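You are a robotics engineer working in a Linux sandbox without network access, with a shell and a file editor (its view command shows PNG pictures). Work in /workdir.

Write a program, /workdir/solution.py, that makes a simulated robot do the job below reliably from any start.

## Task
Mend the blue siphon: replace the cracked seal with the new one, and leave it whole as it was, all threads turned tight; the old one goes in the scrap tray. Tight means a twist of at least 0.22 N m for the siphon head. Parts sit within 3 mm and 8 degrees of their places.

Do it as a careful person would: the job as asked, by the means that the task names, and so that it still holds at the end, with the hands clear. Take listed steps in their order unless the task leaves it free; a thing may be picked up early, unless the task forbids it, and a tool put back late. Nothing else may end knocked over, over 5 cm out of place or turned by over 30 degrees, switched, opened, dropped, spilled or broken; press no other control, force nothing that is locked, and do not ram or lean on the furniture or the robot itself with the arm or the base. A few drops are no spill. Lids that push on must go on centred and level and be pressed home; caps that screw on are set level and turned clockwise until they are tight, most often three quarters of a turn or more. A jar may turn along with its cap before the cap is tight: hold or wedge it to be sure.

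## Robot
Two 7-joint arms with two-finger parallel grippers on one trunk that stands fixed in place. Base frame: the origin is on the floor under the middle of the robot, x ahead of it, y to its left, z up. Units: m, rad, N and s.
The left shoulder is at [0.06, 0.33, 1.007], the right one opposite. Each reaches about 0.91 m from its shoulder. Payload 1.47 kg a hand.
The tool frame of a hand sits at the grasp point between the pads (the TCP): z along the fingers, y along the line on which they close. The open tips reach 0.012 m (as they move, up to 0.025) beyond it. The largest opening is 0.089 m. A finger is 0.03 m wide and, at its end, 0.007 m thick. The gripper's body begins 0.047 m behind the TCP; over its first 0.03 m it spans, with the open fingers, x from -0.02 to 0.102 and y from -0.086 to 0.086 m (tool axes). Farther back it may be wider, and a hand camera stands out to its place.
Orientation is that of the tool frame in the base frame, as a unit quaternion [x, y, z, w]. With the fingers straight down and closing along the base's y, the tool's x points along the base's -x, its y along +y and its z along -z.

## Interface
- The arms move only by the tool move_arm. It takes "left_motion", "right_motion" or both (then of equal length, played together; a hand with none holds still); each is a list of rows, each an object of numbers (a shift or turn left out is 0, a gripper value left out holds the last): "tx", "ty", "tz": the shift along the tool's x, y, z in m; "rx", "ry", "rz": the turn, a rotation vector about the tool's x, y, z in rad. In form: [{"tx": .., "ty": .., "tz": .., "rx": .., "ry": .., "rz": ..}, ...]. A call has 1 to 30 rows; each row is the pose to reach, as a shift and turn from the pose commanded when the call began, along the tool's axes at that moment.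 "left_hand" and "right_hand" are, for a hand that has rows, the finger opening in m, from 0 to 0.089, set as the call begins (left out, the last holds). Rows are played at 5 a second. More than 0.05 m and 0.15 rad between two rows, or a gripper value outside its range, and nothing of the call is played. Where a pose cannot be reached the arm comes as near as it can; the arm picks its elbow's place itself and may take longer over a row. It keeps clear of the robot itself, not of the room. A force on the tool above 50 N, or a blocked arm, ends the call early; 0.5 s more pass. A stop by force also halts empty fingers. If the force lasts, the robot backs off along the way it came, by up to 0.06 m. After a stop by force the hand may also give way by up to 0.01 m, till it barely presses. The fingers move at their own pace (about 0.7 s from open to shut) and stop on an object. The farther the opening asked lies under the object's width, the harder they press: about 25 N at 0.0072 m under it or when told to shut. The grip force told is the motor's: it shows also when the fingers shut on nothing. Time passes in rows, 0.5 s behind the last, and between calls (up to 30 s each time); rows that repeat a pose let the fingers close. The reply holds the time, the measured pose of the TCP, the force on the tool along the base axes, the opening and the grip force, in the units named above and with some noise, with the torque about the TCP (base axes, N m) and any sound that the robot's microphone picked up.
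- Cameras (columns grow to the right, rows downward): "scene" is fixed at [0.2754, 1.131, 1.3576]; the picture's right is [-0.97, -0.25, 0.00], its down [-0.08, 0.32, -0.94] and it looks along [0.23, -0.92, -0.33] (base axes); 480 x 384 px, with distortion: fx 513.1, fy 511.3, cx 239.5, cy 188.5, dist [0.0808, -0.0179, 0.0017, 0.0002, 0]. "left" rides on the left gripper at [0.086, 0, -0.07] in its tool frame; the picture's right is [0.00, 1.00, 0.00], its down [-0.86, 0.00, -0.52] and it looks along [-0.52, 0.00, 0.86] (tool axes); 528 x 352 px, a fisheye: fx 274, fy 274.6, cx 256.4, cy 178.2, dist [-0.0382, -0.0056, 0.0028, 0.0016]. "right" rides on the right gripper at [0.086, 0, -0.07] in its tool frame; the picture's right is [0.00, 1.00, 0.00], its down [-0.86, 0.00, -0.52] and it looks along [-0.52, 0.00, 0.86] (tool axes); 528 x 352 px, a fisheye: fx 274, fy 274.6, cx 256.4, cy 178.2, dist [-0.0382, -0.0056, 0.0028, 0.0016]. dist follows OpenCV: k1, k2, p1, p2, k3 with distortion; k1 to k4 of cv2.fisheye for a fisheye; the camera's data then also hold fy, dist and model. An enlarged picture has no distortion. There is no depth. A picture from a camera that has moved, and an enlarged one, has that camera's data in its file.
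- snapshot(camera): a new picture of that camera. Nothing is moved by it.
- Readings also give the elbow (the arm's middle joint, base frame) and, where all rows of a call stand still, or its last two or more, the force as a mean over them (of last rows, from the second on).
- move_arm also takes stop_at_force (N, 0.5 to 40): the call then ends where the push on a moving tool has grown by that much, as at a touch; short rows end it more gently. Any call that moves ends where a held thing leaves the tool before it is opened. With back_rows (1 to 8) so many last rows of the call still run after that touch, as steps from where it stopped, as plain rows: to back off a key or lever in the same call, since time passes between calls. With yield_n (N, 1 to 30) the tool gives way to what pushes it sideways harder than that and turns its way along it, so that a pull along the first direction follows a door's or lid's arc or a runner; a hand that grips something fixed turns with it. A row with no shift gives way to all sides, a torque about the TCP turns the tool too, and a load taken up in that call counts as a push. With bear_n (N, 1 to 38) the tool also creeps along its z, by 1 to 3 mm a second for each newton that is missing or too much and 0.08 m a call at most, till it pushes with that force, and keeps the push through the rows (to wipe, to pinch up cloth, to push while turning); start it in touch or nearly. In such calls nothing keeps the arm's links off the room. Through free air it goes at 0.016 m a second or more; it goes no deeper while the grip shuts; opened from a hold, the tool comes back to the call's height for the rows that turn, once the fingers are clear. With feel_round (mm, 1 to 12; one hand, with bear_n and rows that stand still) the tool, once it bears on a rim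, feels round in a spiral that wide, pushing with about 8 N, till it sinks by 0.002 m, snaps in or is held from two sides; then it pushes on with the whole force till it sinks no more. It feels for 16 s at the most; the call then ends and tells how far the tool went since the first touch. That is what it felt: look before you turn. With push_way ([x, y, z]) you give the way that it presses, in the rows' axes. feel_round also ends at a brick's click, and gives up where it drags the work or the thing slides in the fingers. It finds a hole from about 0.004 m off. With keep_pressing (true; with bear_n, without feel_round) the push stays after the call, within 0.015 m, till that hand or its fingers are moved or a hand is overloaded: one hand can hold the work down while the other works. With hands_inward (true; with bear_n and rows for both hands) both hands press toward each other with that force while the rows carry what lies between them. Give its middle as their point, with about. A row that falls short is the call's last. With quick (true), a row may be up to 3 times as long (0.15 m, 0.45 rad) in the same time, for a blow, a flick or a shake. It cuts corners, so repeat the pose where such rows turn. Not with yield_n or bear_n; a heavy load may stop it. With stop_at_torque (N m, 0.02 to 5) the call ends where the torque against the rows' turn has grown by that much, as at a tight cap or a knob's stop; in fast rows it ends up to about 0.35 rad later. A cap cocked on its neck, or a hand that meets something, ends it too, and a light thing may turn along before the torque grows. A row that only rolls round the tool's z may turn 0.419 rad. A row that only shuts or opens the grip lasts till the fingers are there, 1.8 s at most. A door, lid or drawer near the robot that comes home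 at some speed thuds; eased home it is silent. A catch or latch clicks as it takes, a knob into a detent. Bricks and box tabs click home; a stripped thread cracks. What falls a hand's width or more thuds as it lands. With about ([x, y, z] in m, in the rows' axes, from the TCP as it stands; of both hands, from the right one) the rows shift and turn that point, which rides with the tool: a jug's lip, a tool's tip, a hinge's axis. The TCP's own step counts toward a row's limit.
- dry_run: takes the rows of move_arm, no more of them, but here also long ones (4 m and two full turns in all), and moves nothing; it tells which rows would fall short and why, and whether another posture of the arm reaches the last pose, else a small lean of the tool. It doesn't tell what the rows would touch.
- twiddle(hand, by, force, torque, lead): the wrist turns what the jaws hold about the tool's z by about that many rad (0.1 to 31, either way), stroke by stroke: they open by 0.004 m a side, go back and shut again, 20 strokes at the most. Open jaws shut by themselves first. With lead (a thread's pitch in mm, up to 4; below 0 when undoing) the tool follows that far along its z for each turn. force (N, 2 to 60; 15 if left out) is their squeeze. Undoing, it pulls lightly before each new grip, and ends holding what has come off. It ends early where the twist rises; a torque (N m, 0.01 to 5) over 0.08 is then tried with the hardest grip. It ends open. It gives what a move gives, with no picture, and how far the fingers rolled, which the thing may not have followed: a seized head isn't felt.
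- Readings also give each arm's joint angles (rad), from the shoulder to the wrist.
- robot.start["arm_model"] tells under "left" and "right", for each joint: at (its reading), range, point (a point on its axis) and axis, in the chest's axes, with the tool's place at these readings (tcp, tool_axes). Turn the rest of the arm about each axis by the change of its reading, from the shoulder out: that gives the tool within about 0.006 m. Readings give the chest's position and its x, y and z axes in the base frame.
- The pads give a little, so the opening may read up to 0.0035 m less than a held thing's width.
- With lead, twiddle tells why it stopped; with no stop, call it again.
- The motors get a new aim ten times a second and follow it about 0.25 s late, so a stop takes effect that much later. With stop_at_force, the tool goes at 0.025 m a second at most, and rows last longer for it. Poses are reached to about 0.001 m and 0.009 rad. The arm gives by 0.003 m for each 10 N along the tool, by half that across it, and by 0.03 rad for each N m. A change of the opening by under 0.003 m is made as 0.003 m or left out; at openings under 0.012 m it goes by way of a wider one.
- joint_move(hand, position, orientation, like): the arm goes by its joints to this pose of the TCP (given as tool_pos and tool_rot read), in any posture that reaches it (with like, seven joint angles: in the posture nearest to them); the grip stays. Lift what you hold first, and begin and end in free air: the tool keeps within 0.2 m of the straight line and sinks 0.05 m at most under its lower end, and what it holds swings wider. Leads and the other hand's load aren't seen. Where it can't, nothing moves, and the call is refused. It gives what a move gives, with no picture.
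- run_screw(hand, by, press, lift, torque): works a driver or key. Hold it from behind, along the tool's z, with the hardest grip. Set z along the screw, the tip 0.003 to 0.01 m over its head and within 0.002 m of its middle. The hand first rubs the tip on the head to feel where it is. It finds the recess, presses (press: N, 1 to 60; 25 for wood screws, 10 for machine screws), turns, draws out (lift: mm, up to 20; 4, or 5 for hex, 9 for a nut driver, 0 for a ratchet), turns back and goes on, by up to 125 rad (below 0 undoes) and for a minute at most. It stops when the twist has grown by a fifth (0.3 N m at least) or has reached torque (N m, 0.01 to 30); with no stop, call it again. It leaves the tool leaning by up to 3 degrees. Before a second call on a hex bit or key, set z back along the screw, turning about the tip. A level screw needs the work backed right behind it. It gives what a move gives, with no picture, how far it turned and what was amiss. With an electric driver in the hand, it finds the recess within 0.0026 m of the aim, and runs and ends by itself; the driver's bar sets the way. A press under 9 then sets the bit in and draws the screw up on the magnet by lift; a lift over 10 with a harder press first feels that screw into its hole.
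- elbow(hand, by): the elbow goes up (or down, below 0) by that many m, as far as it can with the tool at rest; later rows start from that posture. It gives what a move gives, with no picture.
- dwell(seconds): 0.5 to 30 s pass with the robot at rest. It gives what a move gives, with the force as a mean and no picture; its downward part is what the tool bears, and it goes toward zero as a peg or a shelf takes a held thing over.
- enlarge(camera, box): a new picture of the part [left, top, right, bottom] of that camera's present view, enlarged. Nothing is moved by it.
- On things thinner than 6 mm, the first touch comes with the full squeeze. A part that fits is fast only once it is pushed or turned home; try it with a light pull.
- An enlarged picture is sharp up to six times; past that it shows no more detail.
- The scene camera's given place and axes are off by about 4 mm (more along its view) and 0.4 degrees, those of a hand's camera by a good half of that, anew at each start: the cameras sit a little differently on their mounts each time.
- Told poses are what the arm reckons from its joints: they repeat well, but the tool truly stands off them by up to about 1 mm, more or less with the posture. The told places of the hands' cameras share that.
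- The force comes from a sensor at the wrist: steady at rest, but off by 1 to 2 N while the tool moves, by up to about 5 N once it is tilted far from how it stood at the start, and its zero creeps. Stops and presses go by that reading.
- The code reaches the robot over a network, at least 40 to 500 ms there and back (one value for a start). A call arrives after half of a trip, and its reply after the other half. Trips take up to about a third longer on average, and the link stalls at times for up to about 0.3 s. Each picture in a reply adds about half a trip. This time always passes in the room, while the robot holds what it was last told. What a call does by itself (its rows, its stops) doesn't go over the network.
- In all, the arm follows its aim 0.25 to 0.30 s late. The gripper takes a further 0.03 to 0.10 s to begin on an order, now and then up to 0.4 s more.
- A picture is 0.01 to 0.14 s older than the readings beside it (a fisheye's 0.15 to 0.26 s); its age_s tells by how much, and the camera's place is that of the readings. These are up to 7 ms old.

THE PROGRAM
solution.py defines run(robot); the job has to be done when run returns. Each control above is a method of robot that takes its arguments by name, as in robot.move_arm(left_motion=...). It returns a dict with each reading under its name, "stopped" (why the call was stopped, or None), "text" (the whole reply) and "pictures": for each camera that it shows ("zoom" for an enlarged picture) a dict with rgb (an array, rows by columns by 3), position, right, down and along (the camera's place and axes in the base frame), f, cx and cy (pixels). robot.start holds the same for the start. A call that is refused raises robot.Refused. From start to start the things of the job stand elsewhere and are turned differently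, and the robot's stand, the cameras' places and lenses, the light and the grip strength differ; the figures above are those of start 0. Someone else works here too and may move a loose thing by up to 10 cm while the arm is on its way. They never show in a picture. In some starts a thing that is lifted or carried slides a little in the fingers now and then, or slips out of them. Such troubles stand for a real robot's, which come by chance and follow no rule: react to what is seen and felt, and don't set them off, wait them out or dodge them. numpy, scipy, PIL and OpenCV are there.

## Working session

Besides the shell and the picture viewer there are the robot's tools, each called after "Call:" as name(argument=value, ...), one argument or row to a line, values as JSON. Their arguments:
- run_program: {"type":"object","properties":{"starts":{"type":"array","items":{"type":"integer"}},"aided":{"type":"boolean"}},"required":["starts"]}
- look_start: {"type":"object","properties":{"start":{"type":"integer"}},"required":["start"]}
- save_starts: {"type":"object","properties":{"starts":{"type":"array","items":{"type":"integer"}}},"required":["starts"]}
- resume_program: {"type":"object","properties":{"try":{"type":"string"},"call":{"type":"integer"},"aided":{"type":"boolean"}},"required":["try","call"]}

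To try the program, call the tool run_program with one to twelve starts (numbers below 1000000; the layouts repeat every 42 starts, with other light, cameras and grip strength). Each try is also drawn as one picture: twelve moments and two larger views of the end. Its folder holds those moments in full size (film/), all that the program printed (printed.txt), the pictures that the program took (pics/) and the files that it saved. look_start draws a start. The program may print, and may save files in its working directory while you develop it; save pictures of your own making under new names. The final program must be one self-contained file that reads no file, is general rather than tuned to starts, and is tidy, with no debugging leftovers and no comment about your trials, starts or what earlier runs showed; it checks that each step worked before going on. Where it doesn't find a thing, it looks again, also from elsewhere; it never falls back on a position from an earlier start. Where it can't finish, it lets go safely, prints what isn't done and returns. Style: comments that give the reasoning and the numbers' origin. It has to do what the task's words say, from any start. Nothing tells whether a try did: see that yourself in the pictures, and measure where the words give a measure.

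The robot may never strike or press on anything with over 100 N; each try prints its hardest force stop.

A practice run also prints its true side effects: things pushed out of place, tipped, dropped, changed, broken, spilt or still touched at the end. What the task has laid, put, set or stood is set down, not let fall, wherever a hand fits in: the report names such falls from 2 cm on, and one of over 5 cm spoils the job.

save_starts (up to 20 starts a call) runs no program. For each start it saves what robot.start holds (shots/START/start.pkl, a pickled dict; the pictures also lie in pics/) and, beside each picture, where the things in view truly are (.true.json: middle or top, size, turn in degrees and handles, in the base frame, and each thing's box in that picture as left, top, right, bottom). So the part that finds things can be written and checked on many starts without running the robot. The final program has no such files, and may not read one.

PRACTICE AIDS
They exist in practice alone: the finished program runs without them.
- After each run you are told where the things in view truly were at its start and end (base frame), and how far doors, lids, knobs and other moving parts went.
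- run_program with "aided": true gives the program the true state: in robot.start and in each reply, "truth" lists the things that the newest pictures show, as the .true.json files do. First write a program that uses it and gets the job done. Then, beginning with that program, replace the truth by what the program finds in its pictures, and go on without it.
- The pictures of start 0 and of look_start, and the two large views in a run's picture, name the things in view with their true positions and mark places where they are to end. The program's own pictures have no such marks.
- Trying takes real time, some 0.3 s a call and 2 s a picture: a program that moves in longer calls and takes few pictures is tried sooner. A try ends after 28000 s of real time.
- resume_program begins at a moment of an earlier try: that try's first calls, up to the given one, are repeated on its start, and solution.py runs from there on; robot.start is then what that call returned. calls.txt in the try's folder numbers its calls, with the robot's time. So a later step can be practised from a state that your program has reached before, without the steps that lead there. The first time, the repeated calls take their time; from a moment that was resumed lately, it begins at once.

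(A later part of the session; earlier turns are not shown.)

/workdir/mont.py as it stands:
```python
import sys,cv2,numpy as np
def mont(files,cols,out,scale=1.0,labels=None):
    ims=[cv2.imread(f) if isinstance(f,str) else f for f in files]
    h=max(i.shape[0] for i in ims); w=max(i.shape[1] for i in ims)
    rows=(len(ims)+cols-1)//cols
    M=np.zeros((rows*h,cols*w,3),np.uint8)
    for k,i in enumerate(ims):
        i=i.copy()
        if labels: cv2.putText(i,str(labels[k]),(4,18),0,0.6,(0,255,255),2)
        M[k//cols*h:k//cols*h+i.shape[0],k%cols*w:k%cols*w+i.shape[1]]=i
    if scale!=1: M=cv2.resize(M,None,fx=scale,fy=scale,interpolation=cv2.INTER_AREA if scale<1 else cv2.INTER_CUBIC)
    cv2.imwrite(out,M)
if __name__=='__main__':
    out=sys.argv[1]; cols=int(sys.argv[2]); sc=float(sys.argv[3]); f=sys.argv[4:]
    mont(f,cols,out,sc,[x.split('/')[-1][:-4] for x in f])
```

View /workdir/my/m_scene.png

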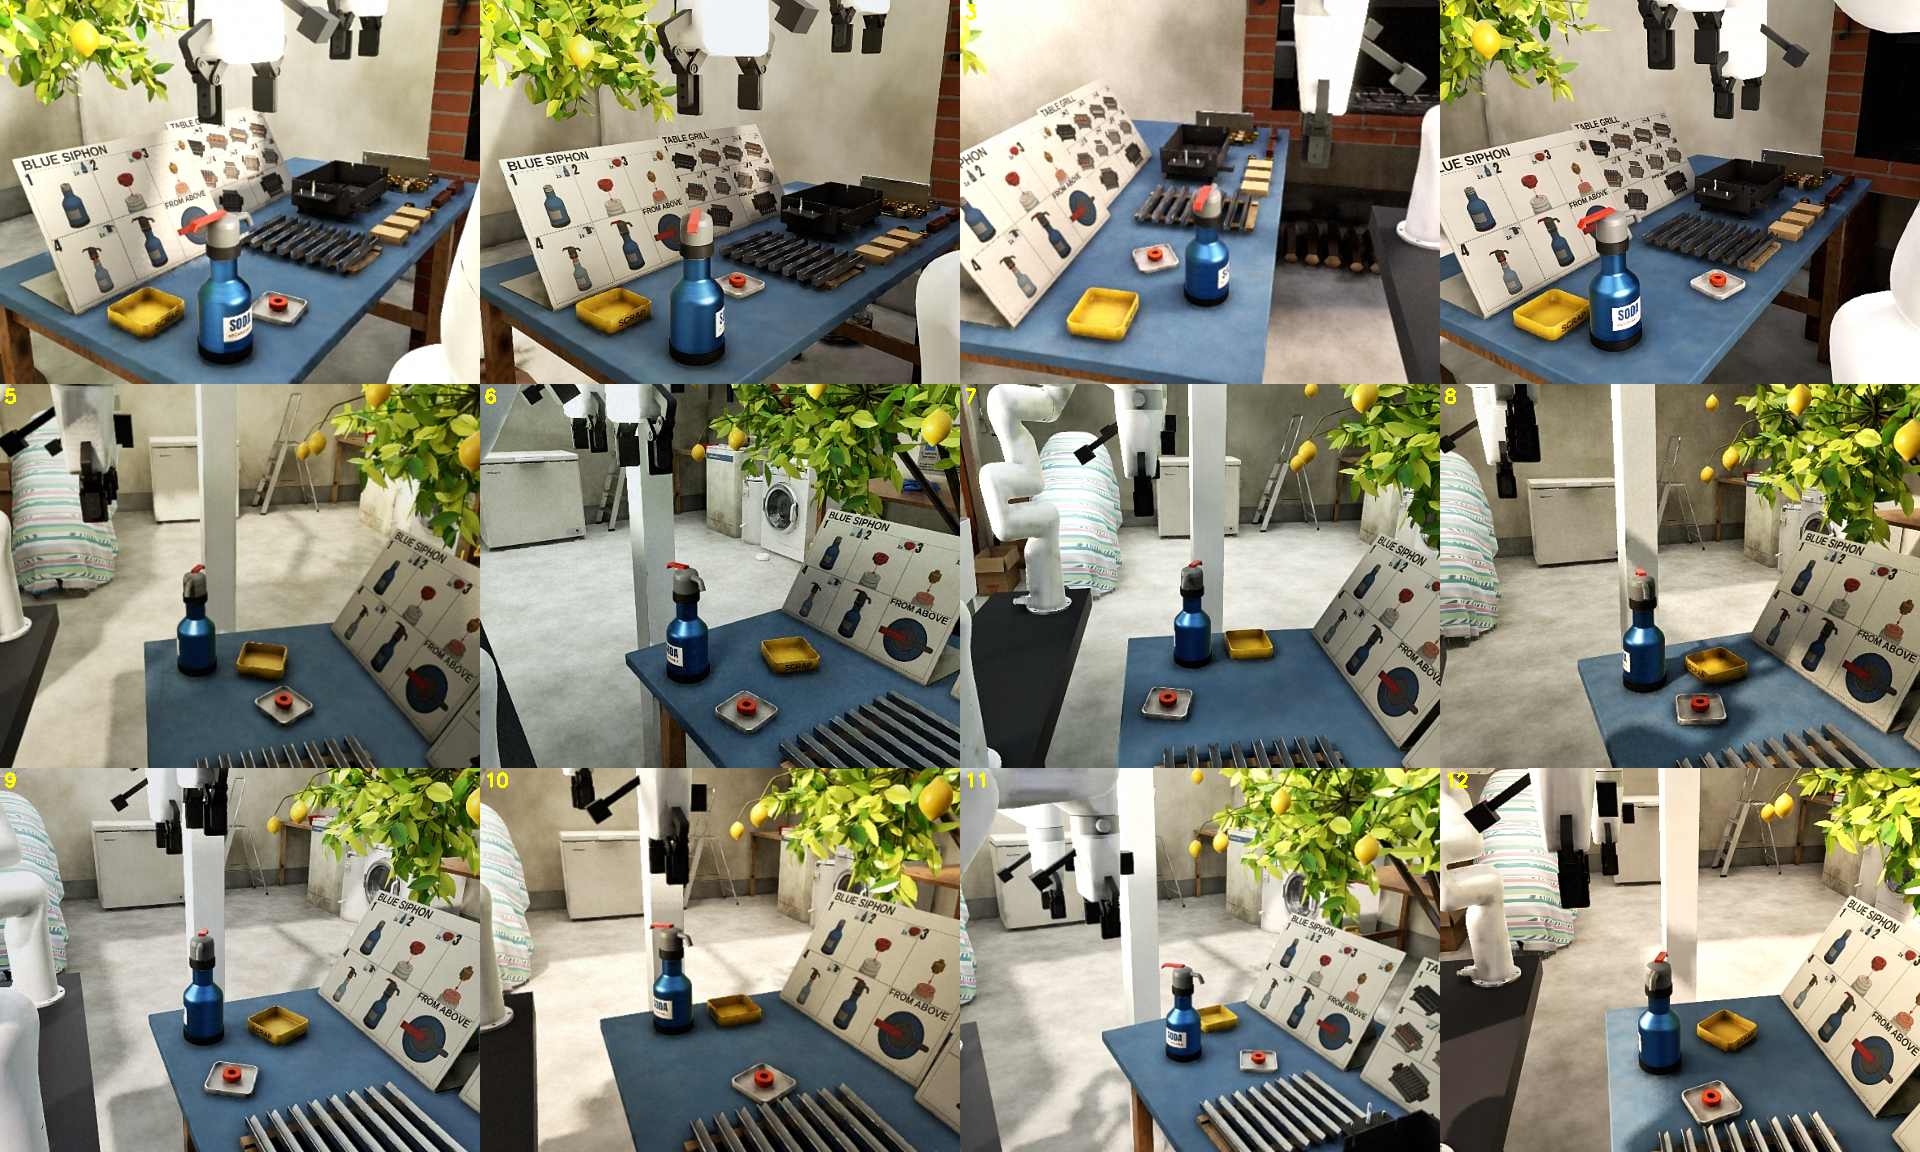

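View /workdir/my/m_left.png

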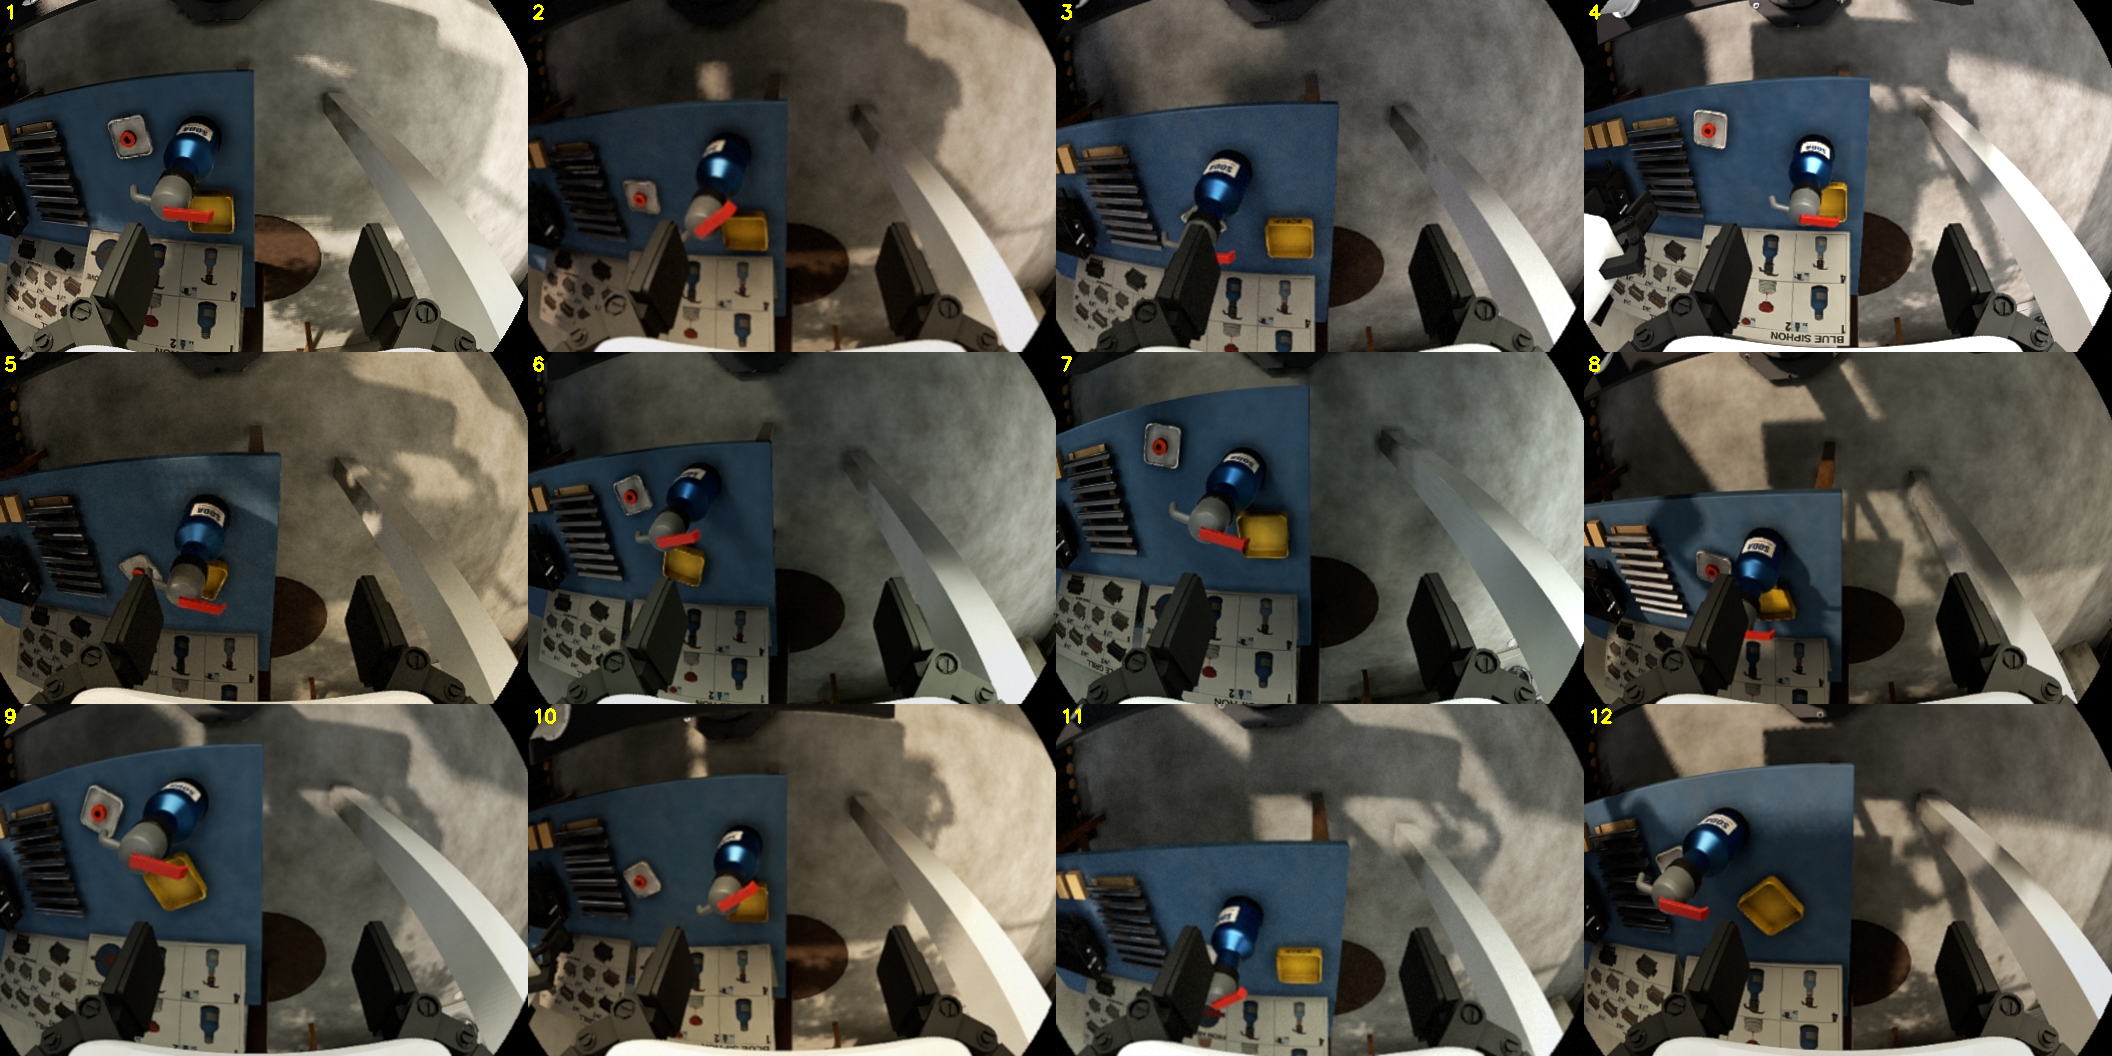

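```bash
cd /workdir; cat > solution.py <<'E'
import numpy as np
def run(robot):
    for box in ([490-480,130,200,320],[90,130,210,230],[20,150,120,250],[30,220,130,320],[100,200,230,300],[170,200,250,280],[160,200,280,380],[230,260,290,310]):
        r=robot.enlarge(camera='scene',box=box)
        print(r['text'])
        print({k:(v if k!='rgb' else v.shape) for k,v in r['pictures']['zoom'].items()})
    r=robot.snapshot(camera='left'); print(r)
    r=robot.enlarge(camera='left',box=[140,170,230,260]); print(r)
E
```

```text
(no output)
```

Call:
run_program(
  starts=[2],
  aided=true,
)

```text
start 2: the program ran to its end; ended at 7 s after 10 calls; force stops 0; side effects: none; picture: runs/004_start2/film.png
truly, at the start (base frame, m): siphon flask middle [0.5, 0.188, 0.829], turned -52.0 degrees; new seal middle [0.607, -0.04, 0.753], turned -94.0 degrees; siphon head middle [0.501, 0.187, 0.938], turned -52.0 degrees; scrap top [0.69, 0.205, 0.744], turned -90.0 degrees
truly, at the end (base frame, m): siphon flask middle [0.5, 0.188, 0.829], turned -52.0 degrees; new seal middle [0.607, -0.04, 0.753], turned -94.0 degrees; siphon head middle [0.501, 0.187, 0.938], turned -52.0 degrees; scrap top [0.69, 0.205, 0.744], turned -90.0 degrees
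2, 1],
        [1, 0, 0],
        ...,
        [0, 0, 0],
        [1, 1, 1],
        [2, 1, 2]],

       ...,

       [[2, 2, 2],
        [1, 1, 1],
        [3, 2, 2],
        ...,
        [0, 0, 0],
        [1, 1, 1],
        [0, 2, 2]],

       [[0, 2, 0],
        [0, 2, 1],
        [2, 2, 2],
        ...,
        [0, 0, 0],
        [0, 0, 0],
        [0, 0, 0]],

       [[2, 5, 1],
        [0, 2, 0],
        [0, 3, 2],
        ...,
        [0, 0, 1],
        [0, 0, 2],
        [0, 0, 0]]], shape=(352, 528, 3), dtype=uint8)}}}
{'stopped': None, 'text': '5.11 times; it has an f, cx and cy of its own', '5.11 times; it has an f, cx and cy of its own': '', 'truth': [{'name': 'siphon flask', 'centre': [0.5, 0.188, 0.829], 'size': [0.088, 0.088, 0.178], 'yaw': -52.0, 'tilt': 0, 'foot_top_z': [0.74, 0.918]}, {'name': 'new seal', 'centre': [0.607, -0.04, 0.753], 'size': [0.034, 0.034, 0.018], 'yaw': -94.0, 'tilt': 0, 'foot_top_z': [0.744, 0.762]}, {'name': 'siphon head', 'centre': [0.501, 0.187, 0.938], 'size': [0.117, 0.052, 0.07], 'yaw': -52.0, 'tilt': 0, 'foot_top_z': [0.903, 0.973]}, {'name': 'scrap', 'top': [0.69, 0.205, 0.744], 'size': [0.094, 0.094], 'yaw': -90.0}], 'pictures': {'zoom': {'position': array([0.2713, 0.2942, 1.2134]), 'right': array([-6.0e-04,  1.0e+00,  1.1e-03]), 'down': array([ 8.563e-01, -1.000e-04,  5.165e-01]), 'along': array([ 0.5165,  0.0012, -0.8563]), 'f': 1401.4, 'cx': 663.6, 'cy': 53.6, 'age_s': 0.188, 'rgb': array([[[ 70,  94, 110],
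        [ 67,  90, 107],
        [ 67,  90, 105],
        ...,
        [ 62,  79,  84],
        [ 64,  80,  84],
        [ 60,  75,  80]],

       [[ 67,  89, 106],
        [ 67,  88, 105],
        [ 66,  88, 103],
        ...,
        [ 60,  77,  82],
        [ 59,  76,  81],
        [ 60,  76,  80]],

       [[ 65,  88, 105],
        [ 67,  89, 105],
        [ 66,  88, 104],
        ...,
        [ 63,  79,  83],
        [ 59,  75,  81],
        [ 60,  75,  82]],

       ...,

       [[ 37,  31,  22],
        [ 37,  30,  22],
        [ 35,  28,  19],
        ...,
        [168, 152, 121],
        [172, 154, 123],
        [174, 155, 123]],

       [[ 34,  30,  20],
        [ 35,  31,  22],
        [ 36,  31,  22],
        ...,
        [170, 152, 122],
        [171, 152, 124],
        [173, 152, 122]],

       [[ 35,  31,  21],
        [ 36,  32,  20],
        [ 33,  28,  18],
        ...,
        [171, 152, 122],
        [170, 152, 120],
        [170, 150, 122]]], shape=(528, 528, 3), dtype=uint8)}}}
```

```bash
cd /workdir; ls runs/004_start2 runs/004_start2/*/; cat runs/004_start2/calls.txt; python3 mont.py my/a.png 3 1 runs/004_start2/pics/00[1-6]*.png;  python3 mont.py my/b.png 3 1 runs/004_start2/pics/00[7-9]*.png runs/004_start2/pics/01*.png
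```

```text
runs/004_start2:
calls.txt
film
film.png
pics
printed.txt
solution.py

runs/004_start2/film/:
00_0s.png
01_0s.png
02_0s.png
03_6s.png
04_6s.png
05_6s.png
06_6s.png
07_6s.png
08_6s.png
09_7s.png
10_7s.png
11_7s.png

runs/004_start2/pics/:
000_left.json
000_left.png
000_right.json
000_right.png
000_scene.json
000_scene.png
001_zoom.json
001_zoom.png
002_zoom.json
002_zoom.png
003_zoom.json
003_zoom.png
004_zoom.json
004_zoom.png
005_zoom.json
005_zoom.png
006_zoom.json
006_zoom.png
007_zoom.json
007_zoom.png
008_zoom.json
008_zoom.png
010_left.json
010_left.png
011_zoom.json
011_zoom.png
1 0.3 s enlarge
2 1.0 s enlarge
3 1.7 s enlarge
4 2.5 s enlarge
5 3.2 s enlarge
6 3.9 s enlarge
7 4.7 s enlarge
8 5.5 s enlarge
9 6.3 s snapshot
10 7.0 s enlarge
```

View /workdir/my/a.png

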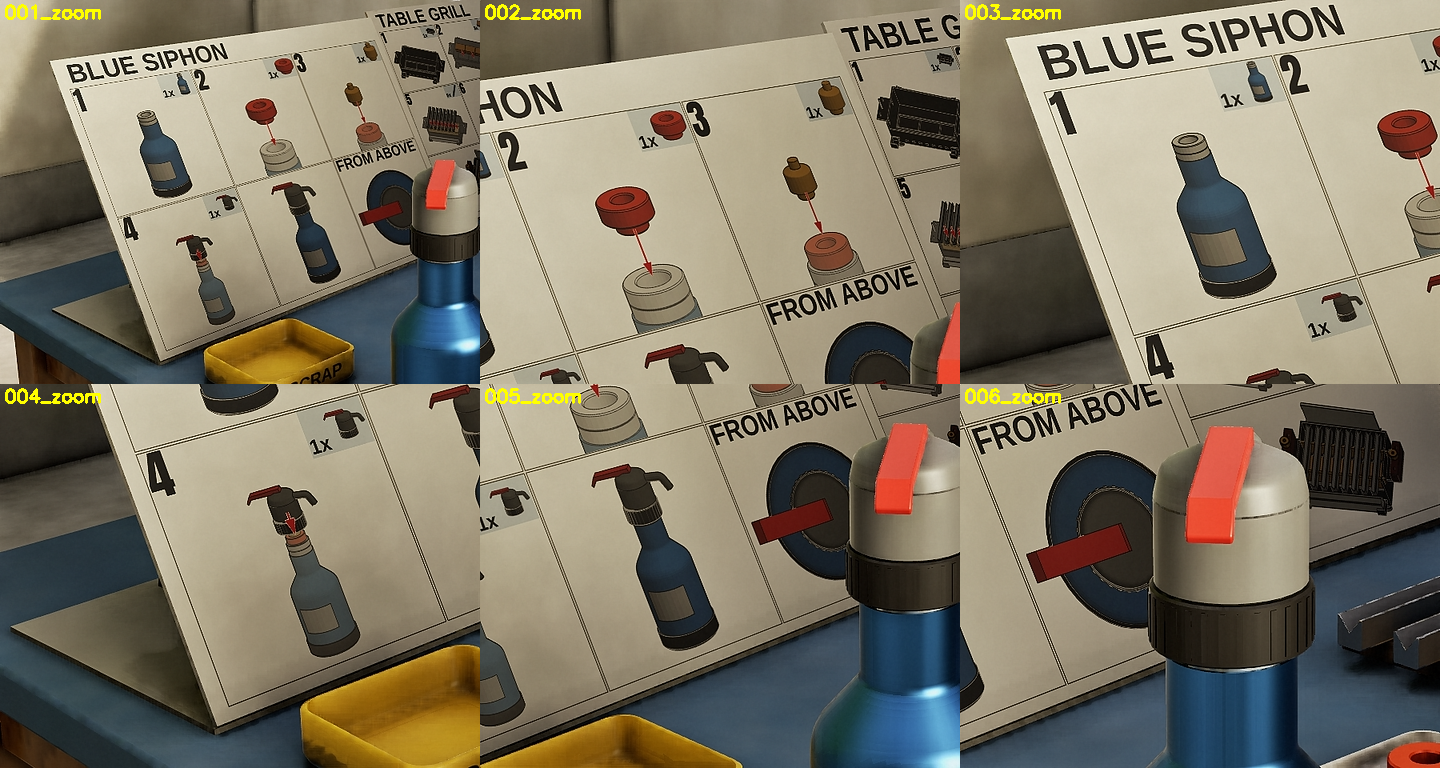

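View /workdir/my/b.png

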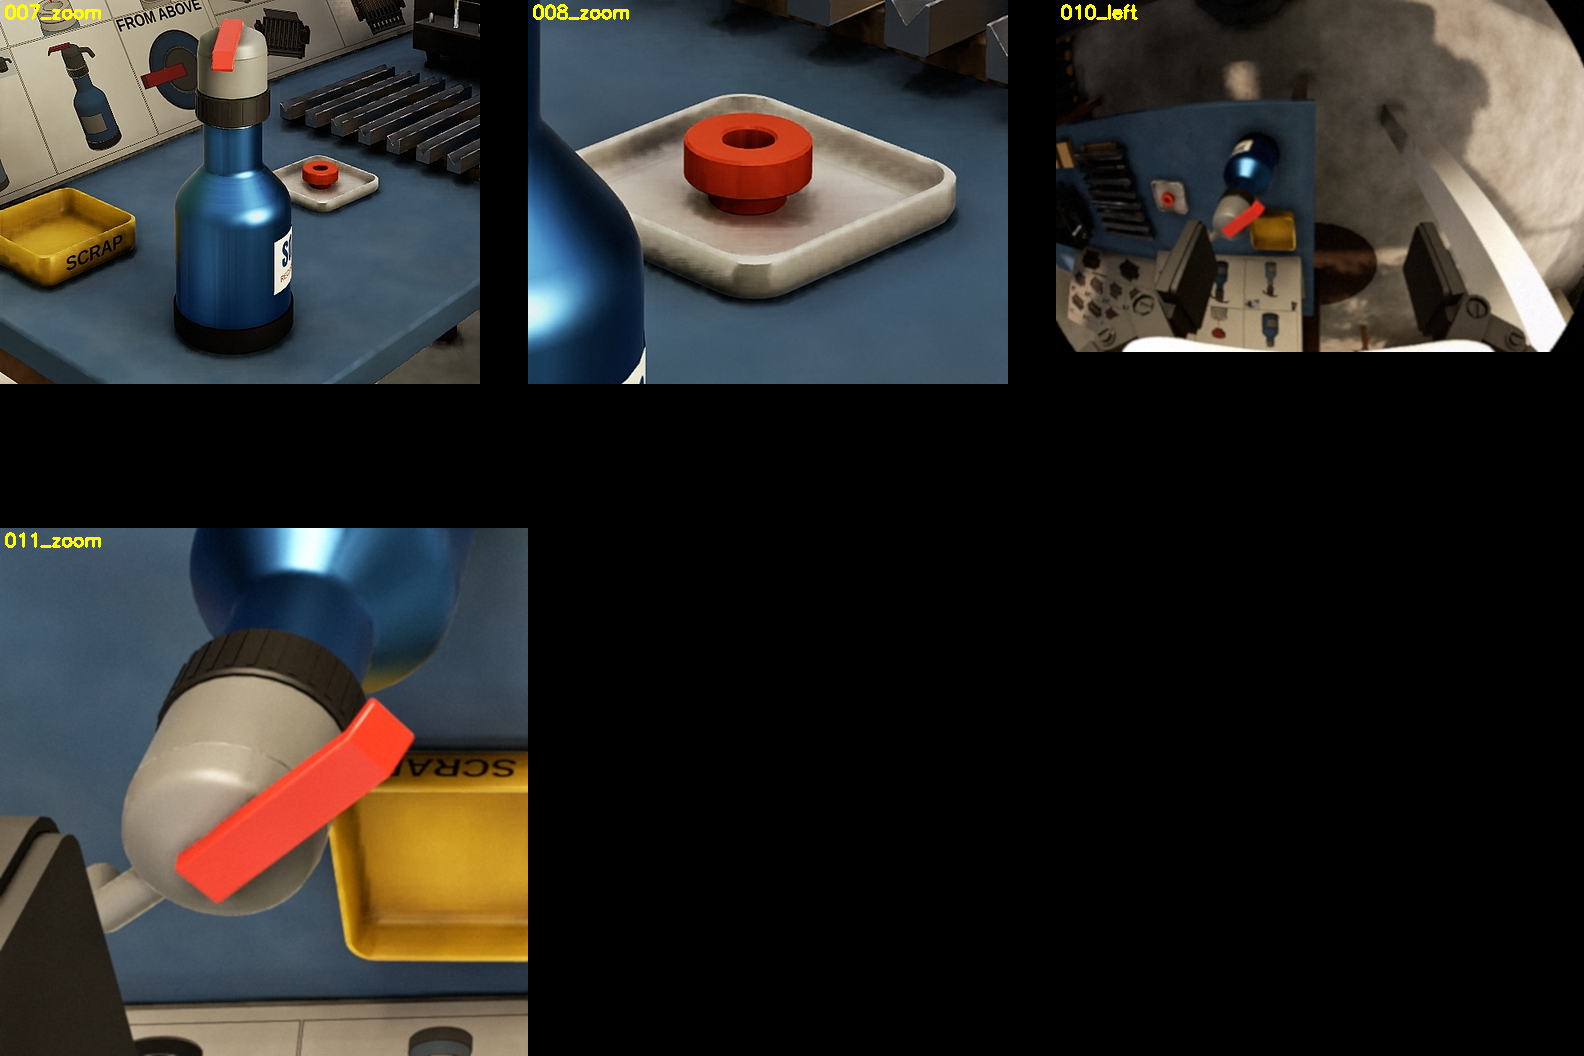

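```bash
cd /workdir; cat > geo.py <<'E'
import numpy as np, cv2, json, pickle
from scipy.spatial.transform import Rotation as Rot
def load(path):
    c=json.load(open(path[:-4]+'.json'))
    for k in ('position','right','down','along'): c[k]=np.array(c[k],float)
    c['rgb']=cv2.imread(path)[:,:,::-1].copy()
    return c
def axes(c):
    A=np.array([c['right'],c['down'],c['along']],float).T
    u,_,vt=np.linalg.svd(A); return u@vt
def project(c,P):
    P=np.asarray(P,float); q=(P-c['position'])@axes(c)
    x,y,z=q[...,0],q[...,1],q[...,2]
    m=c.get('model')
    if m=='fisheye':
        r=np.hypot(x,y)+1e-12; t=np.arctan2(r,z); k=c['dist']
        d=t*(1+k[0]*t**2+k[1]*t**4+k[2]*t**6+k[3]*t**8); u,v=x/r*d,y/r*d
    else:
        u,v=x/z,y/z
        if m=='radial':
            k1,k2,p1,p2,k3=c['dist']; r2=u*u+v*v; g=1+k1*r2+k2*r2**2+k3*r2**3
            u,v=u*g+2*p1*u*v+p2*(r2+2*u*u), v*g+p1*(r2+2*v*v)+2*p2*u*v
    return np.stack([c['f']*u+c['cx'],c.get('fy',c['f'])*v+c['cy']],-1)
def rays(c,px):
    px=np.asarray(px,float); u=(px[...,0]-c['cx'])/c['f']; v=(px[...,1]-c['cy'])/c.get('fy',c['f'])
    m=c.get('model')
    if m=='fisheye':
        d=np.hypot(u,v)+1e-12; t=d.copy(); k=c['dist']
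        for _ in range(8): t=d/(1+k[0]*t**2+k[1]*t**4+k[2]*t**6+k[3]*t**8)
        q=np.stack([u/d*np.sin(t),v/d*np.sin(t),np.cos(t)],-1)
    else:
        if m=='radial':
            k1,k2,p1,p2,k3=c['dist']; a,b=u,v
            for _ in range(8):
                r2=a*a+b*b; g=1+k1*r2+k2*r2**2+k3*r2**3
                a,b=(u-2*p1*a*b-p2*(r2+2*a*a))/g,(v-p1*(r2+2*b*b)-2*p2*a*b)/g
            u,v=a,b
        q=np.stack([u,v,np.ones_like(u)],-1); q/=np.linalg.norm(q,axis=-1,keepdims=True)
    return q@axes(c).T
def onplane(c,px,z):
    d=rays(c,px); return c['position']+d*((z-c['position'][2])/d[...,2])[...,None]
def start(s): return pickle.load(open(f'/workdir/shots/{s}/start.pkl','rb'))
def truth(s):
    return {t['name']:t for t in json.load(open(f'/workdir/shots/{s}/pics/000_left.true.json'))['things']}
def ortho(c,z,x0,x1,y0,y1,res):
    # picture from above: up = +x, left = +y
    xs=np.arange(x1,x0,-res); ys=np.arange(y1,y0,-res)
    X,Y=np.meshgrid(xs,ys,indexing='ij')
    p=project(c,np.stack([X,Y,np.full_like(X,z)],-1)).astype(np.float32)
    return cv2.remap(c['rgb'],p[...,0],p[...,1],cv2.INTER_LINEAR)
E
python3 - <<'E'
from geo import *
from mont import mont
c=start(0)['pictures']['left']
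print('pillar foot',onplane(c,[[342,105],[358,100],[345,118]],0.0))
print('table corner',onplane(c,[[309,97],[302,250]],0.74))
for s,px,tc in [(1,(330,97),(253,71)),(2,(330,108),(259,101)),(3,(340,108),(282,101)),(5,(340,462-352),(280,454-352))]:
    c=start(s)['pictures']['left']; print(s,onplane(c,px,0.0),onplane(c,tc,0.74),c['position'])
ims=[]
for s in range(12):
    im=ortho(start(s)['pictures']['right'],0.74,0.2,1.0,-0.6,0.4,0.002)[:,:,::-1].copy()
    for x in np.arange(0.2,1.0,0.1): cv2.line(im,(0,int((1-x)/0.002)),(500,int((1-x)/0.002)),(90,90,90),1)
    for y in np.arange(-0.6,0.4,0.1): cv2.line(im,(int((0.4-y)/0.002),0),(int((0.4-y)/0.002),400),(90,90,90) if abs(y)>0.01 else (0,255,0),1)
    ims.append(im)
mont(ims,4,'my/a.png',1,list(range(12)))
for s in range(42):
    d=start(s); print(s,d['left_tool_pos'],d['right_tool_pos'],d['left_joint angles'],d['right_joint angles'],d['pictures']['scene']['position'],d['chest position'],d['pictures']['left']['f'],d['pictures']['left']['model'],d['pictures']['left']['rgb'].shape)
E
```

```text
pillar foot [[0.61241051 0.56122301 0.        ]
 [0.5810828  0.64169639 0.        ]
 [0.67803321 0.58447346 0.        ]]
table corner [[0.39857381 0.24821316 0.74      ]
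 [0.7927818  0.26953535 0.74      ]]
1 [0.57077499 0.49496704 0.        ] [0.34748671 0.14711228 0.74      ] [0.2758 0.1525 1.2168]
2 [0.61913365 0.64097728 0.        ] [0.39752765 0.29928402 0.74      ] [0.2714 0.2941 1.2133]
3 [0.6124965  0.54118566 0.        ] [0.39435676 0.19723261 0.74      ] [0.275  0.1542 1.1902]
5 [0.62619822 0.54543449 0.        ] [0.39805275 0.19602826 0.74      ] [0.2743 0.1561 1.1968]
0 [0.3623, 0.1496, 1.163] [0.3666, -0.1369, 1.204] [0.873, -0.387, -0.246, 1.843, -0.093, 1.676, -2.505] [1.04, -0.311, -0.356, 1.642, -0.11, 1.789, -2.468] [0.2754 1.131  1.3576] [-0.0001, -0.0, 1.007] 274.0 fisheye (352, 528, 3)
1 [0.3608, 0.1521, 1.1466] [0.3638, -0.1447, 1.1959] [1.091, -0.44, -0.401, 1.908, -0.168, 1.644, -2.431] [1.0, -0.342, -0.332, 1.695, -0.112, 1.77, -2.477] [0.0249 0.6025 1.2205] [0.0, 0.0001, 1.007] 274.0 fisheye (352, 528, 3)
2 [0.3574, 0.2934, 1.1432] [0.387, -0.0609, 1.2136] [0.831, -0.648, -0.436, 2.032, -0.26, 1.709, -2.704] [0.62, -0.065, 0.065, 1.391, 0.003, 1.813, -2.456] [-0.0209  0.712   1.1775] [0.0001, 0.0, 1.007] 274.0 fisheye (352, 528, 3)
3 [0.3599, 0.1543, 1.1201] [0.3695, -0.1291, 1.1425] [0.894, -0.443, -0.269, 2.009, -0.113, 1.562, -2.492] [1.044, -0.365, -0.358, 1.873, -0.124, 1.613, -2.443] [0.3881 0.7236 1.315 ] [0.0, -0.0001, 1.007] 274.0 fisheye (352, 528, 3)
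4 [0.3412, 0.1925, 1.2108] [0.3883, -0.0466, 1.1187] [0.96, -0.464, -0.321, 1.738, -0.147, 1.845, -2.51] [0.632, -0.138, 0.072, 1.758, 0.01, 1.522, -2.442] [0.0345 0.6849 1.2389] [0.0002, 0.0, 1.0068] 274.0 fisheye (352, 528, 3)
5 [0.3594, 0.1559, 1.1267] [0.3614, -0.151, 1.1654] [0.895, -0.443, -0.271, 1.991, -0.115, 1.58, -2.494] [1.065, -0.412, -0.379, 1.834, -0.15, 1.691, -2.445] [ 0.4215 -0.7945  1.3151] [0.0001, -0.0, 1.007] 274.0 fisheye (352, 528, 3)
6 [0.372, 0.1219, 1.1889] [0.3338, -0.2046, 1.188] [0.946, -0.281, -0.279, 1.674, -0.077, 1.737, -2.477] [1.21, -0.599, -0.459, 1.855, -0.26, 1.826, -2.386] [ 0.0828 -0.7682  1.2485] [0.0001, -0.0, 1.007] 274.0 fisheye (352, 528, 3)
7 [0.3776, 0.1026, 1.1583] [0.3599, -0.1547, 1.1316] [0.867, -0.257, -0.201, 1.751, -0.051, 1.642, -2.473] [1.079, -0.463, -0.398, 1.969, -0.175, 1.604, -2.428] [ 0.3736 -0.9095  1.2691] [0.0, 0.0001, 1.0071] 274.0 fisheye (352, 528, 3)
8 [0.3391, 0.196, 1.124] [0.3566, -0.1631, 1.2014] [0.944, -0.59, -0.328, 2.086, -0.182, 1.62, -2.484] [1.147, -0.412, -0.433, 1.71, -0.173, 1.806, -2.436] [ 0.3235 -0.7735  1.2128] [-0.0002, -0.0001, 1.007] 274.0 fisheye (352, 528, 3)
9 [0.3662, 0.1395, 1.13] [0.3561, -0.1636, 1.1973] [0.819, -0.382, -0.199, 1.943, -0.073, 1.574, -2.508] [1.15, -0.424, -0.435, 1.733, -0.18, 1.792, -2.431] [ 0.1692 -0.8108  1.2503] [0.0001, 0.0, 1.0071] 274.0 fisheye (352, 528, 3)
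10 [0.3075, 0.2427, 1.2054] [0.3862, -0.0644, 1.1176] [1.19, -0.705, -0.424, 1.854, -0.288, 1.934, -2.386] [0.616, -0.182, 0.058, 1.805, 0.01, 1.518, -2.468] [ 0.2096 -0.7223  1.2246] [0.0001, 0.0001, 1.0068] 274.0 fisheye (352, 528, 3)
11 [0.3463, 0.1822, 1.1044] [0.3629, -0.1471, 1.1484] [0.929, -0.553, -0.319, 2.124, -0.166, 1.548, -2.484] [1.07, -0.419, -0.384, 1.89, -0.155, 1.642, -2.436] [ 0.136  -0.9664  1.3797] [0.0, -0.0001, 1.007] 274.0 fisheye (352, 528, 3)
12 [0.3835, 0.0787, 1.1061] [0.3337, -0.3203, 1.1722] [0.78, -0.225, -0.103, 1.878, -0.023, 1.489, -2.459] [1.189, -0.846, -0.555, 1.95, -0.436, 1.923, -2.503] [ 0.3656 -0.8753  1.3248] [-0.0, 0.0001, 1.007] 274.0 fisheye (352, 528, 3)
13 [0.3339, 0.2048, 1.1459] [0.382, -0.0875, 1.1484] [1.014, -0.611, -0.367, 2.023, -0.209, 1.696, -2.459] [0.771, -0.222, -0.106, 1.752, -0.023, 1.607, -2.473] [0.2661 0.7965 1.25  ] [-0.0, -0.0, 1.007] 274.0 fisheye (352, 528, 3)
14 [0.3304, 0.2105, 1.1616] [0.3785, -0.0988, 1.1187] [1.028, -0.614, -0.37, 1.974, -0.213, 1.745, -2.457] [0.859, -0.278, -0.19, 1.887, -0.052, 1.527, -2.466] [ 0.1189 -0.6212  1.22  ] [0.0, 0.0001, 1.0071] 274.0 fisheye (352, 528, 3)
15 [0.3858, 0.0643, 1.1733] [0.3553, -0.2958, 1.1421] [0.541, -0.133, 0.126, 1.588, 0.017, 1.688, -2.473] [1.297, -0.848, -0.632, 2.016, -0.475, 1.834, -2.435] [0.072  0.6411 1.1853] [-0.0001, 0.0001, 1.007] 274.0 fisheye (352, 528, 3)
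16 [0.3627, 0.1475, 1.1728] [0.3744, -0.1153, 1.2084] [1.171, -0.412, -0.449, 1.798, -0.176, 1.716, -2.412] [0.873, -0.225, -0.22, 1.569, -0.049, 1.792, -2.494] [-0.0352 -0.6429  1.1788] [0.0, -0.0, 1.0069] 274.0 fisheye (352, 528, 3)
17 [0.4123, 0.2103, 1.1195] [0.3616, -0.1503, 1.1318] [1.508, -0.602, -0.817, 1.923, -0.426, 1.651, -2.389] [0.988, -0.433, -0.332, 1.958, -0.138, 1.593, -2.461] [ 0.4197 -0.7292  1.2695] [-0.0, -0.0002, 1.007] 274.0 fisheye (352, 528, 3)
18 [0.3812, 0.091, 1.1684] [0.3467, -0.1838, 1.1365] [0.777, -0.209, -0.115, 1.681, -0.024, 1.669, -2.478] [1.082, -0.559, -0.408, 2.012, -0.213, 1.648, -2.426] [-0.2352 -0.9984  1.1604] [0.0001, 0.0003, 1.0071] 274.0 fisheye (352, 528, 3)
19 [0.3508, 0.175, 1.1428] [0.3766, -0.1058, 1.1208] [1.206, -0.552, -0.48, 1.969, -0.246, 1.669, -2.375] [0.894, -0.298, -0.227, 1.897, -0.066, 1.534, -2.463] [ 0.1801 -0.7392  1.2081] [0.0, -0.0001, 1.0068] 274.0 fisheye (352, 528, 3)
20 [0.366, 0.1389, 1.1578] [0.3371, -0.1997, 1.1256] [1.194, -0.405, -0.466, 1.834, -0.178, 1.67, -2.398] [1.189, -0.66, -0.475, 2.079, -0.286, 1.663, -2.365] [ 0.2032 -1.1766  1.2576] [-0.0001, -0.0, 1.0069] 274.0 fisheye (352, 528, 3)
21 [0.337, 0.201, 1.1552] [0.3829, -0.0814, 1.1537] [1.162, -0.62, -0.447, 1.976, -0.257, 1.733, -2.393] [0.681, -0.197, -0.023, 1.714, -0.003, 1.627, -2.48] [ 0.0961 -0.5689  1.3025] [-0.0002, 0.0002, 1.007] 274.0 fisheye (352, 528, 3)
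22 [0.3698, 0.1293, 1.1624] [0.373, -0.1201, 1.1217] [0.998, -0.339, -0.325, 1.798, -0.105, 1.665, -2.459] [0.974, -0.344, -0.304, 1.925, -0.099, 1.548, -2.452] [0.4271 0.7435 1.2786] [0.0, -0.0001, 1.007] 274.0 fisheye (352, 528, 3)
23 [0.3396, 0.1949, 1.1365] [0.3855, -0.0707, 1.1296] [1.232, -0.644, -0.494, 2.032, -0.29, 1.689, -2.351] [0.648, -0.192, 0.021, 1.78, 0.005, 1.552, -2.473] [0.2232 0.8188 1.1975] [-0.0001, 0.0, 1.0071] 274.0 fisheye (352, 528, 3)
24 [0.3243, 0.2197, 1.1887] [0.3808, -0.0915, 1.1188] [1.286, -0.675, -0.485, 1.876, -0.309, 1.869, -2.339] [0.829, -0.255, -0.159, 1.868, -0.04, 1.525, -2.464] [ 0.3724 -0.7252  1.2721] [-0.0, -0.0001, 1.007] 274.0 fisheye (352, 528, 3)
25 [0.3667, 0.1372, 1.1437] [0.3667, -0.138, 1.1119] [1.204, -0.415, -0.475, 1.883, -0.187, 1.632, -2.389] [1.012, -0.415, -0.349, 2.004, -0.136, 1.527, -2.438] [ 0.1748 -0.6349  1.2639] [0.0, 0.0002, 1.007] 274.0 fisheye (352, 528, 3)
26 [0.3737, 0.1183, 1.1429] [0.3384, -0.1965, 1.1311] [0.955, -0.323, -0.284, 1.847, -0.091, 1.602, -2.459] [1.192, -0.644, -0.473, 2.056, -0.278, 1.67, -2.367] [ 0.0837 -0.7389  1.1554] [0.0, 0.0002, 1.007] 274.0 fisheye (352, 528, 3)
27 [0.3868, 0.0621, 1.1839] [0.3407, -0.3125, 1.1648] [0.593, -0.113, 0.086, 1.536, 0.009, 1.719, -2.463] [1.227, -0.846, -0.578, 1.965, -0.447, 1.899, -2.478] [0.2369 0.928  1.4476] [-0.0, -0.0, 1.0068] 274.0 fisheye (352, 528, 3)
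28 [0.3383, 0.1973, 1.1335] [0.3556, -0.1638, 1.1514] [0.948, -0.585, -0.328, 2.054, -0.182, 1.646, -2.484] [1.072, -0.473, -0.391, 1.918, -0.175, 1.663, -2.438] [0.0709 1.0132 1.2813] [0.0, -0.0001, 1.007] 274.0 fisheye (352, 528, 3)
29 [0.3373, 0.1988, 1.1157] [0.3817, -0.0868, 1.1041] [1.086, -0.641, -0.419, 2.117, -0.25, 1.62, -2.416] [0.771, -0.248, -0.106, 1.904, -0.026, 1.484, -2.47] [ 0.3338 -0.7219  1.3184] [-0.0, -0.0002, 1.007] 274.0 fisheye (352, 528, 3)
30 [0.3664, 0.137, 1.1906] [0.3684, -0.1325, 1.1513] [1.011, -0.328, -0.335, 1.702, -0.106, 1.751, -2.468] [1.066, -0.368, -0.375, 1.847, -0.133, 1.641, -2.436] [ 0.303  -0.7316  1.2803] [-0.0001, 0.0001, 1.0072] 274.0 fisheye (352, 528, 3)
31 [0.3322, 0.2081, 1.1868] [0.3722, -0.1216, 1.1772] [0.969, -0.557, -0.33, 1.873, -0.18, 1.799, -2.494] [0.99, -0.297, -0.311, 1.719, -0.091, 1.705, -2.463] [ 0.3789 -0.7807  1.1996] [0.0001, -0.0, 1.0071] 274.0 fisheye (352, 528, 3)
32 [0.3653, 0.1405, 1.1548] [0.3513, -0.1725, 1.1894] [1.196, -0.412, -0.468, 1.85, -0.182, 1.665, -2.396] [1.227, -0.485, -0.478, 1.784, -0.222, 1.789, -2.395] [0.2373 0.7059 1.2791] [-0.0, 0.0001, 1.0071] 274.0 fisheye (352, 528, 3)
33 [0.3812, 0.0882, 1.1855] [0.3553, -0.1645, 1.1793] [0.712, -0.182, -0.058, 1.604, -0.009, 1.719, -2.487] [1.225, -0.471, -0.482, 1.806, -0.215, 1.754, -2.393] [0.0557 0.5729 1.2085] [0.0, 0.0001, 1.007] 274.0 fisheye (352, 528, 3)
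34 [0.4575, 0.0692, 1.1405] [0.3095, -0.2403, 1.1979] [0.452, 0.024, 0.131, 1.515, -0.003, 1.602, -2.559] [1.145, -0.696, -0.408, 1.881, -0.272, 1.902, -2.409] [ 0.0895 -0.7696  1.226 ] [-0.0001, 0.0001, 1.007] 274.0 fisheye (352, 528, 3)
35 [0.3691, 0.1311, 1.1655] [0.327, -0.2156, 1.2118] [0.888, -0.33, -0.241, 1.791, -0.079, 1.672, -2.491] [1.206, -0.593, -0.449, 1.775, -0.258, 1.902, -2.4] [ 0.3082 -0.8204  1.1672] [-0.0002, -0.0, 1.0071] 274.0 fisheye (352, 528, 3)
36 [0.3568, 0.2942, 1.1616] [0.3913, -0.0098, 1.1458] [1.285, -0.799, -0.618, 1.943, -0.449, 1.864, -2.457] [0.649, -0.023, 0.117, 1.552, 0.002, 1.613, -2.375] [ 0.2825 -0.6848  1.2577] [-0.0001, -0.0001, 1.0071] 274.0 fisheye (352, 528, 3)
37 [0.3189, 0.04, 1.1435] [0.3006, -0.2522, 1.1855] [0.675, -0.274, 0.134, 1.813, 0.037, 1.599, -2.332] [1.134, -0.763, -0.401, 1.953, -0.29, 1.895, -2.398] [ 0.2622 -0.8636  1.2049] [0.0, -0.0, 1.007] 274.0 fisheye (352, 528, 3)
38 [0.3645, 0.1418, 1.1488] [0.3354, -0.2008, 1.1592] [1.009, -0.394, -0.339, 1.88, -0.127, 1.637, -2.456] [1.203, -0.627, -0.464, 1.96, -0.271, 1.751, -2.374] [ 0.1525 -0.7665  1.3216] [-0.0001, -0.0, 1.007] 274.0 fisheye (352, 528, 3)
39 [0.3661, 0.1394, 1.1793] [0.3389, -0.1944, 1.1451] [1.176, -0.374, -0.452, 1.751, -0.162, 1.728, -2.416] [1.201, -0.621, -0.471, 2.002, -0.269, 1.705, -2.37] [ 0.2993 -0.8328  1.2719] [0.0001, -0.0, 1.007] 274.0 fisheye (352, 528, 3)
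40 [0.3158, 0.2316, 1.1961] [0.3852, -0.0692, 1.1741] [1.192, -0.681, -0.433, 1.873, -0.283, 1.89, -2.386] [0.595, -0.145, 0.072, 1.6, 0.01, 1.686, -2.475] [ 0.0615 -0.5921  1.1955] [0.0, -0.0, 1.0071] 274.0 fisheye (352, 528, 3)
41 [0.3459, 0.184, 1.1802] [0.3684, -0.1307, 1.117] [0.883, -0.473, -0.272, 1.85, -0.124, 1.749, -2.524] [1.04, -0.391, -0.361, 1.967, -0.134, 1.543, -2.435] [ 0.1305 -0.6241  1.2455] [0.0002, -0.0001, 1.0071] 274.0 fisheye (352, 528, 3)
```

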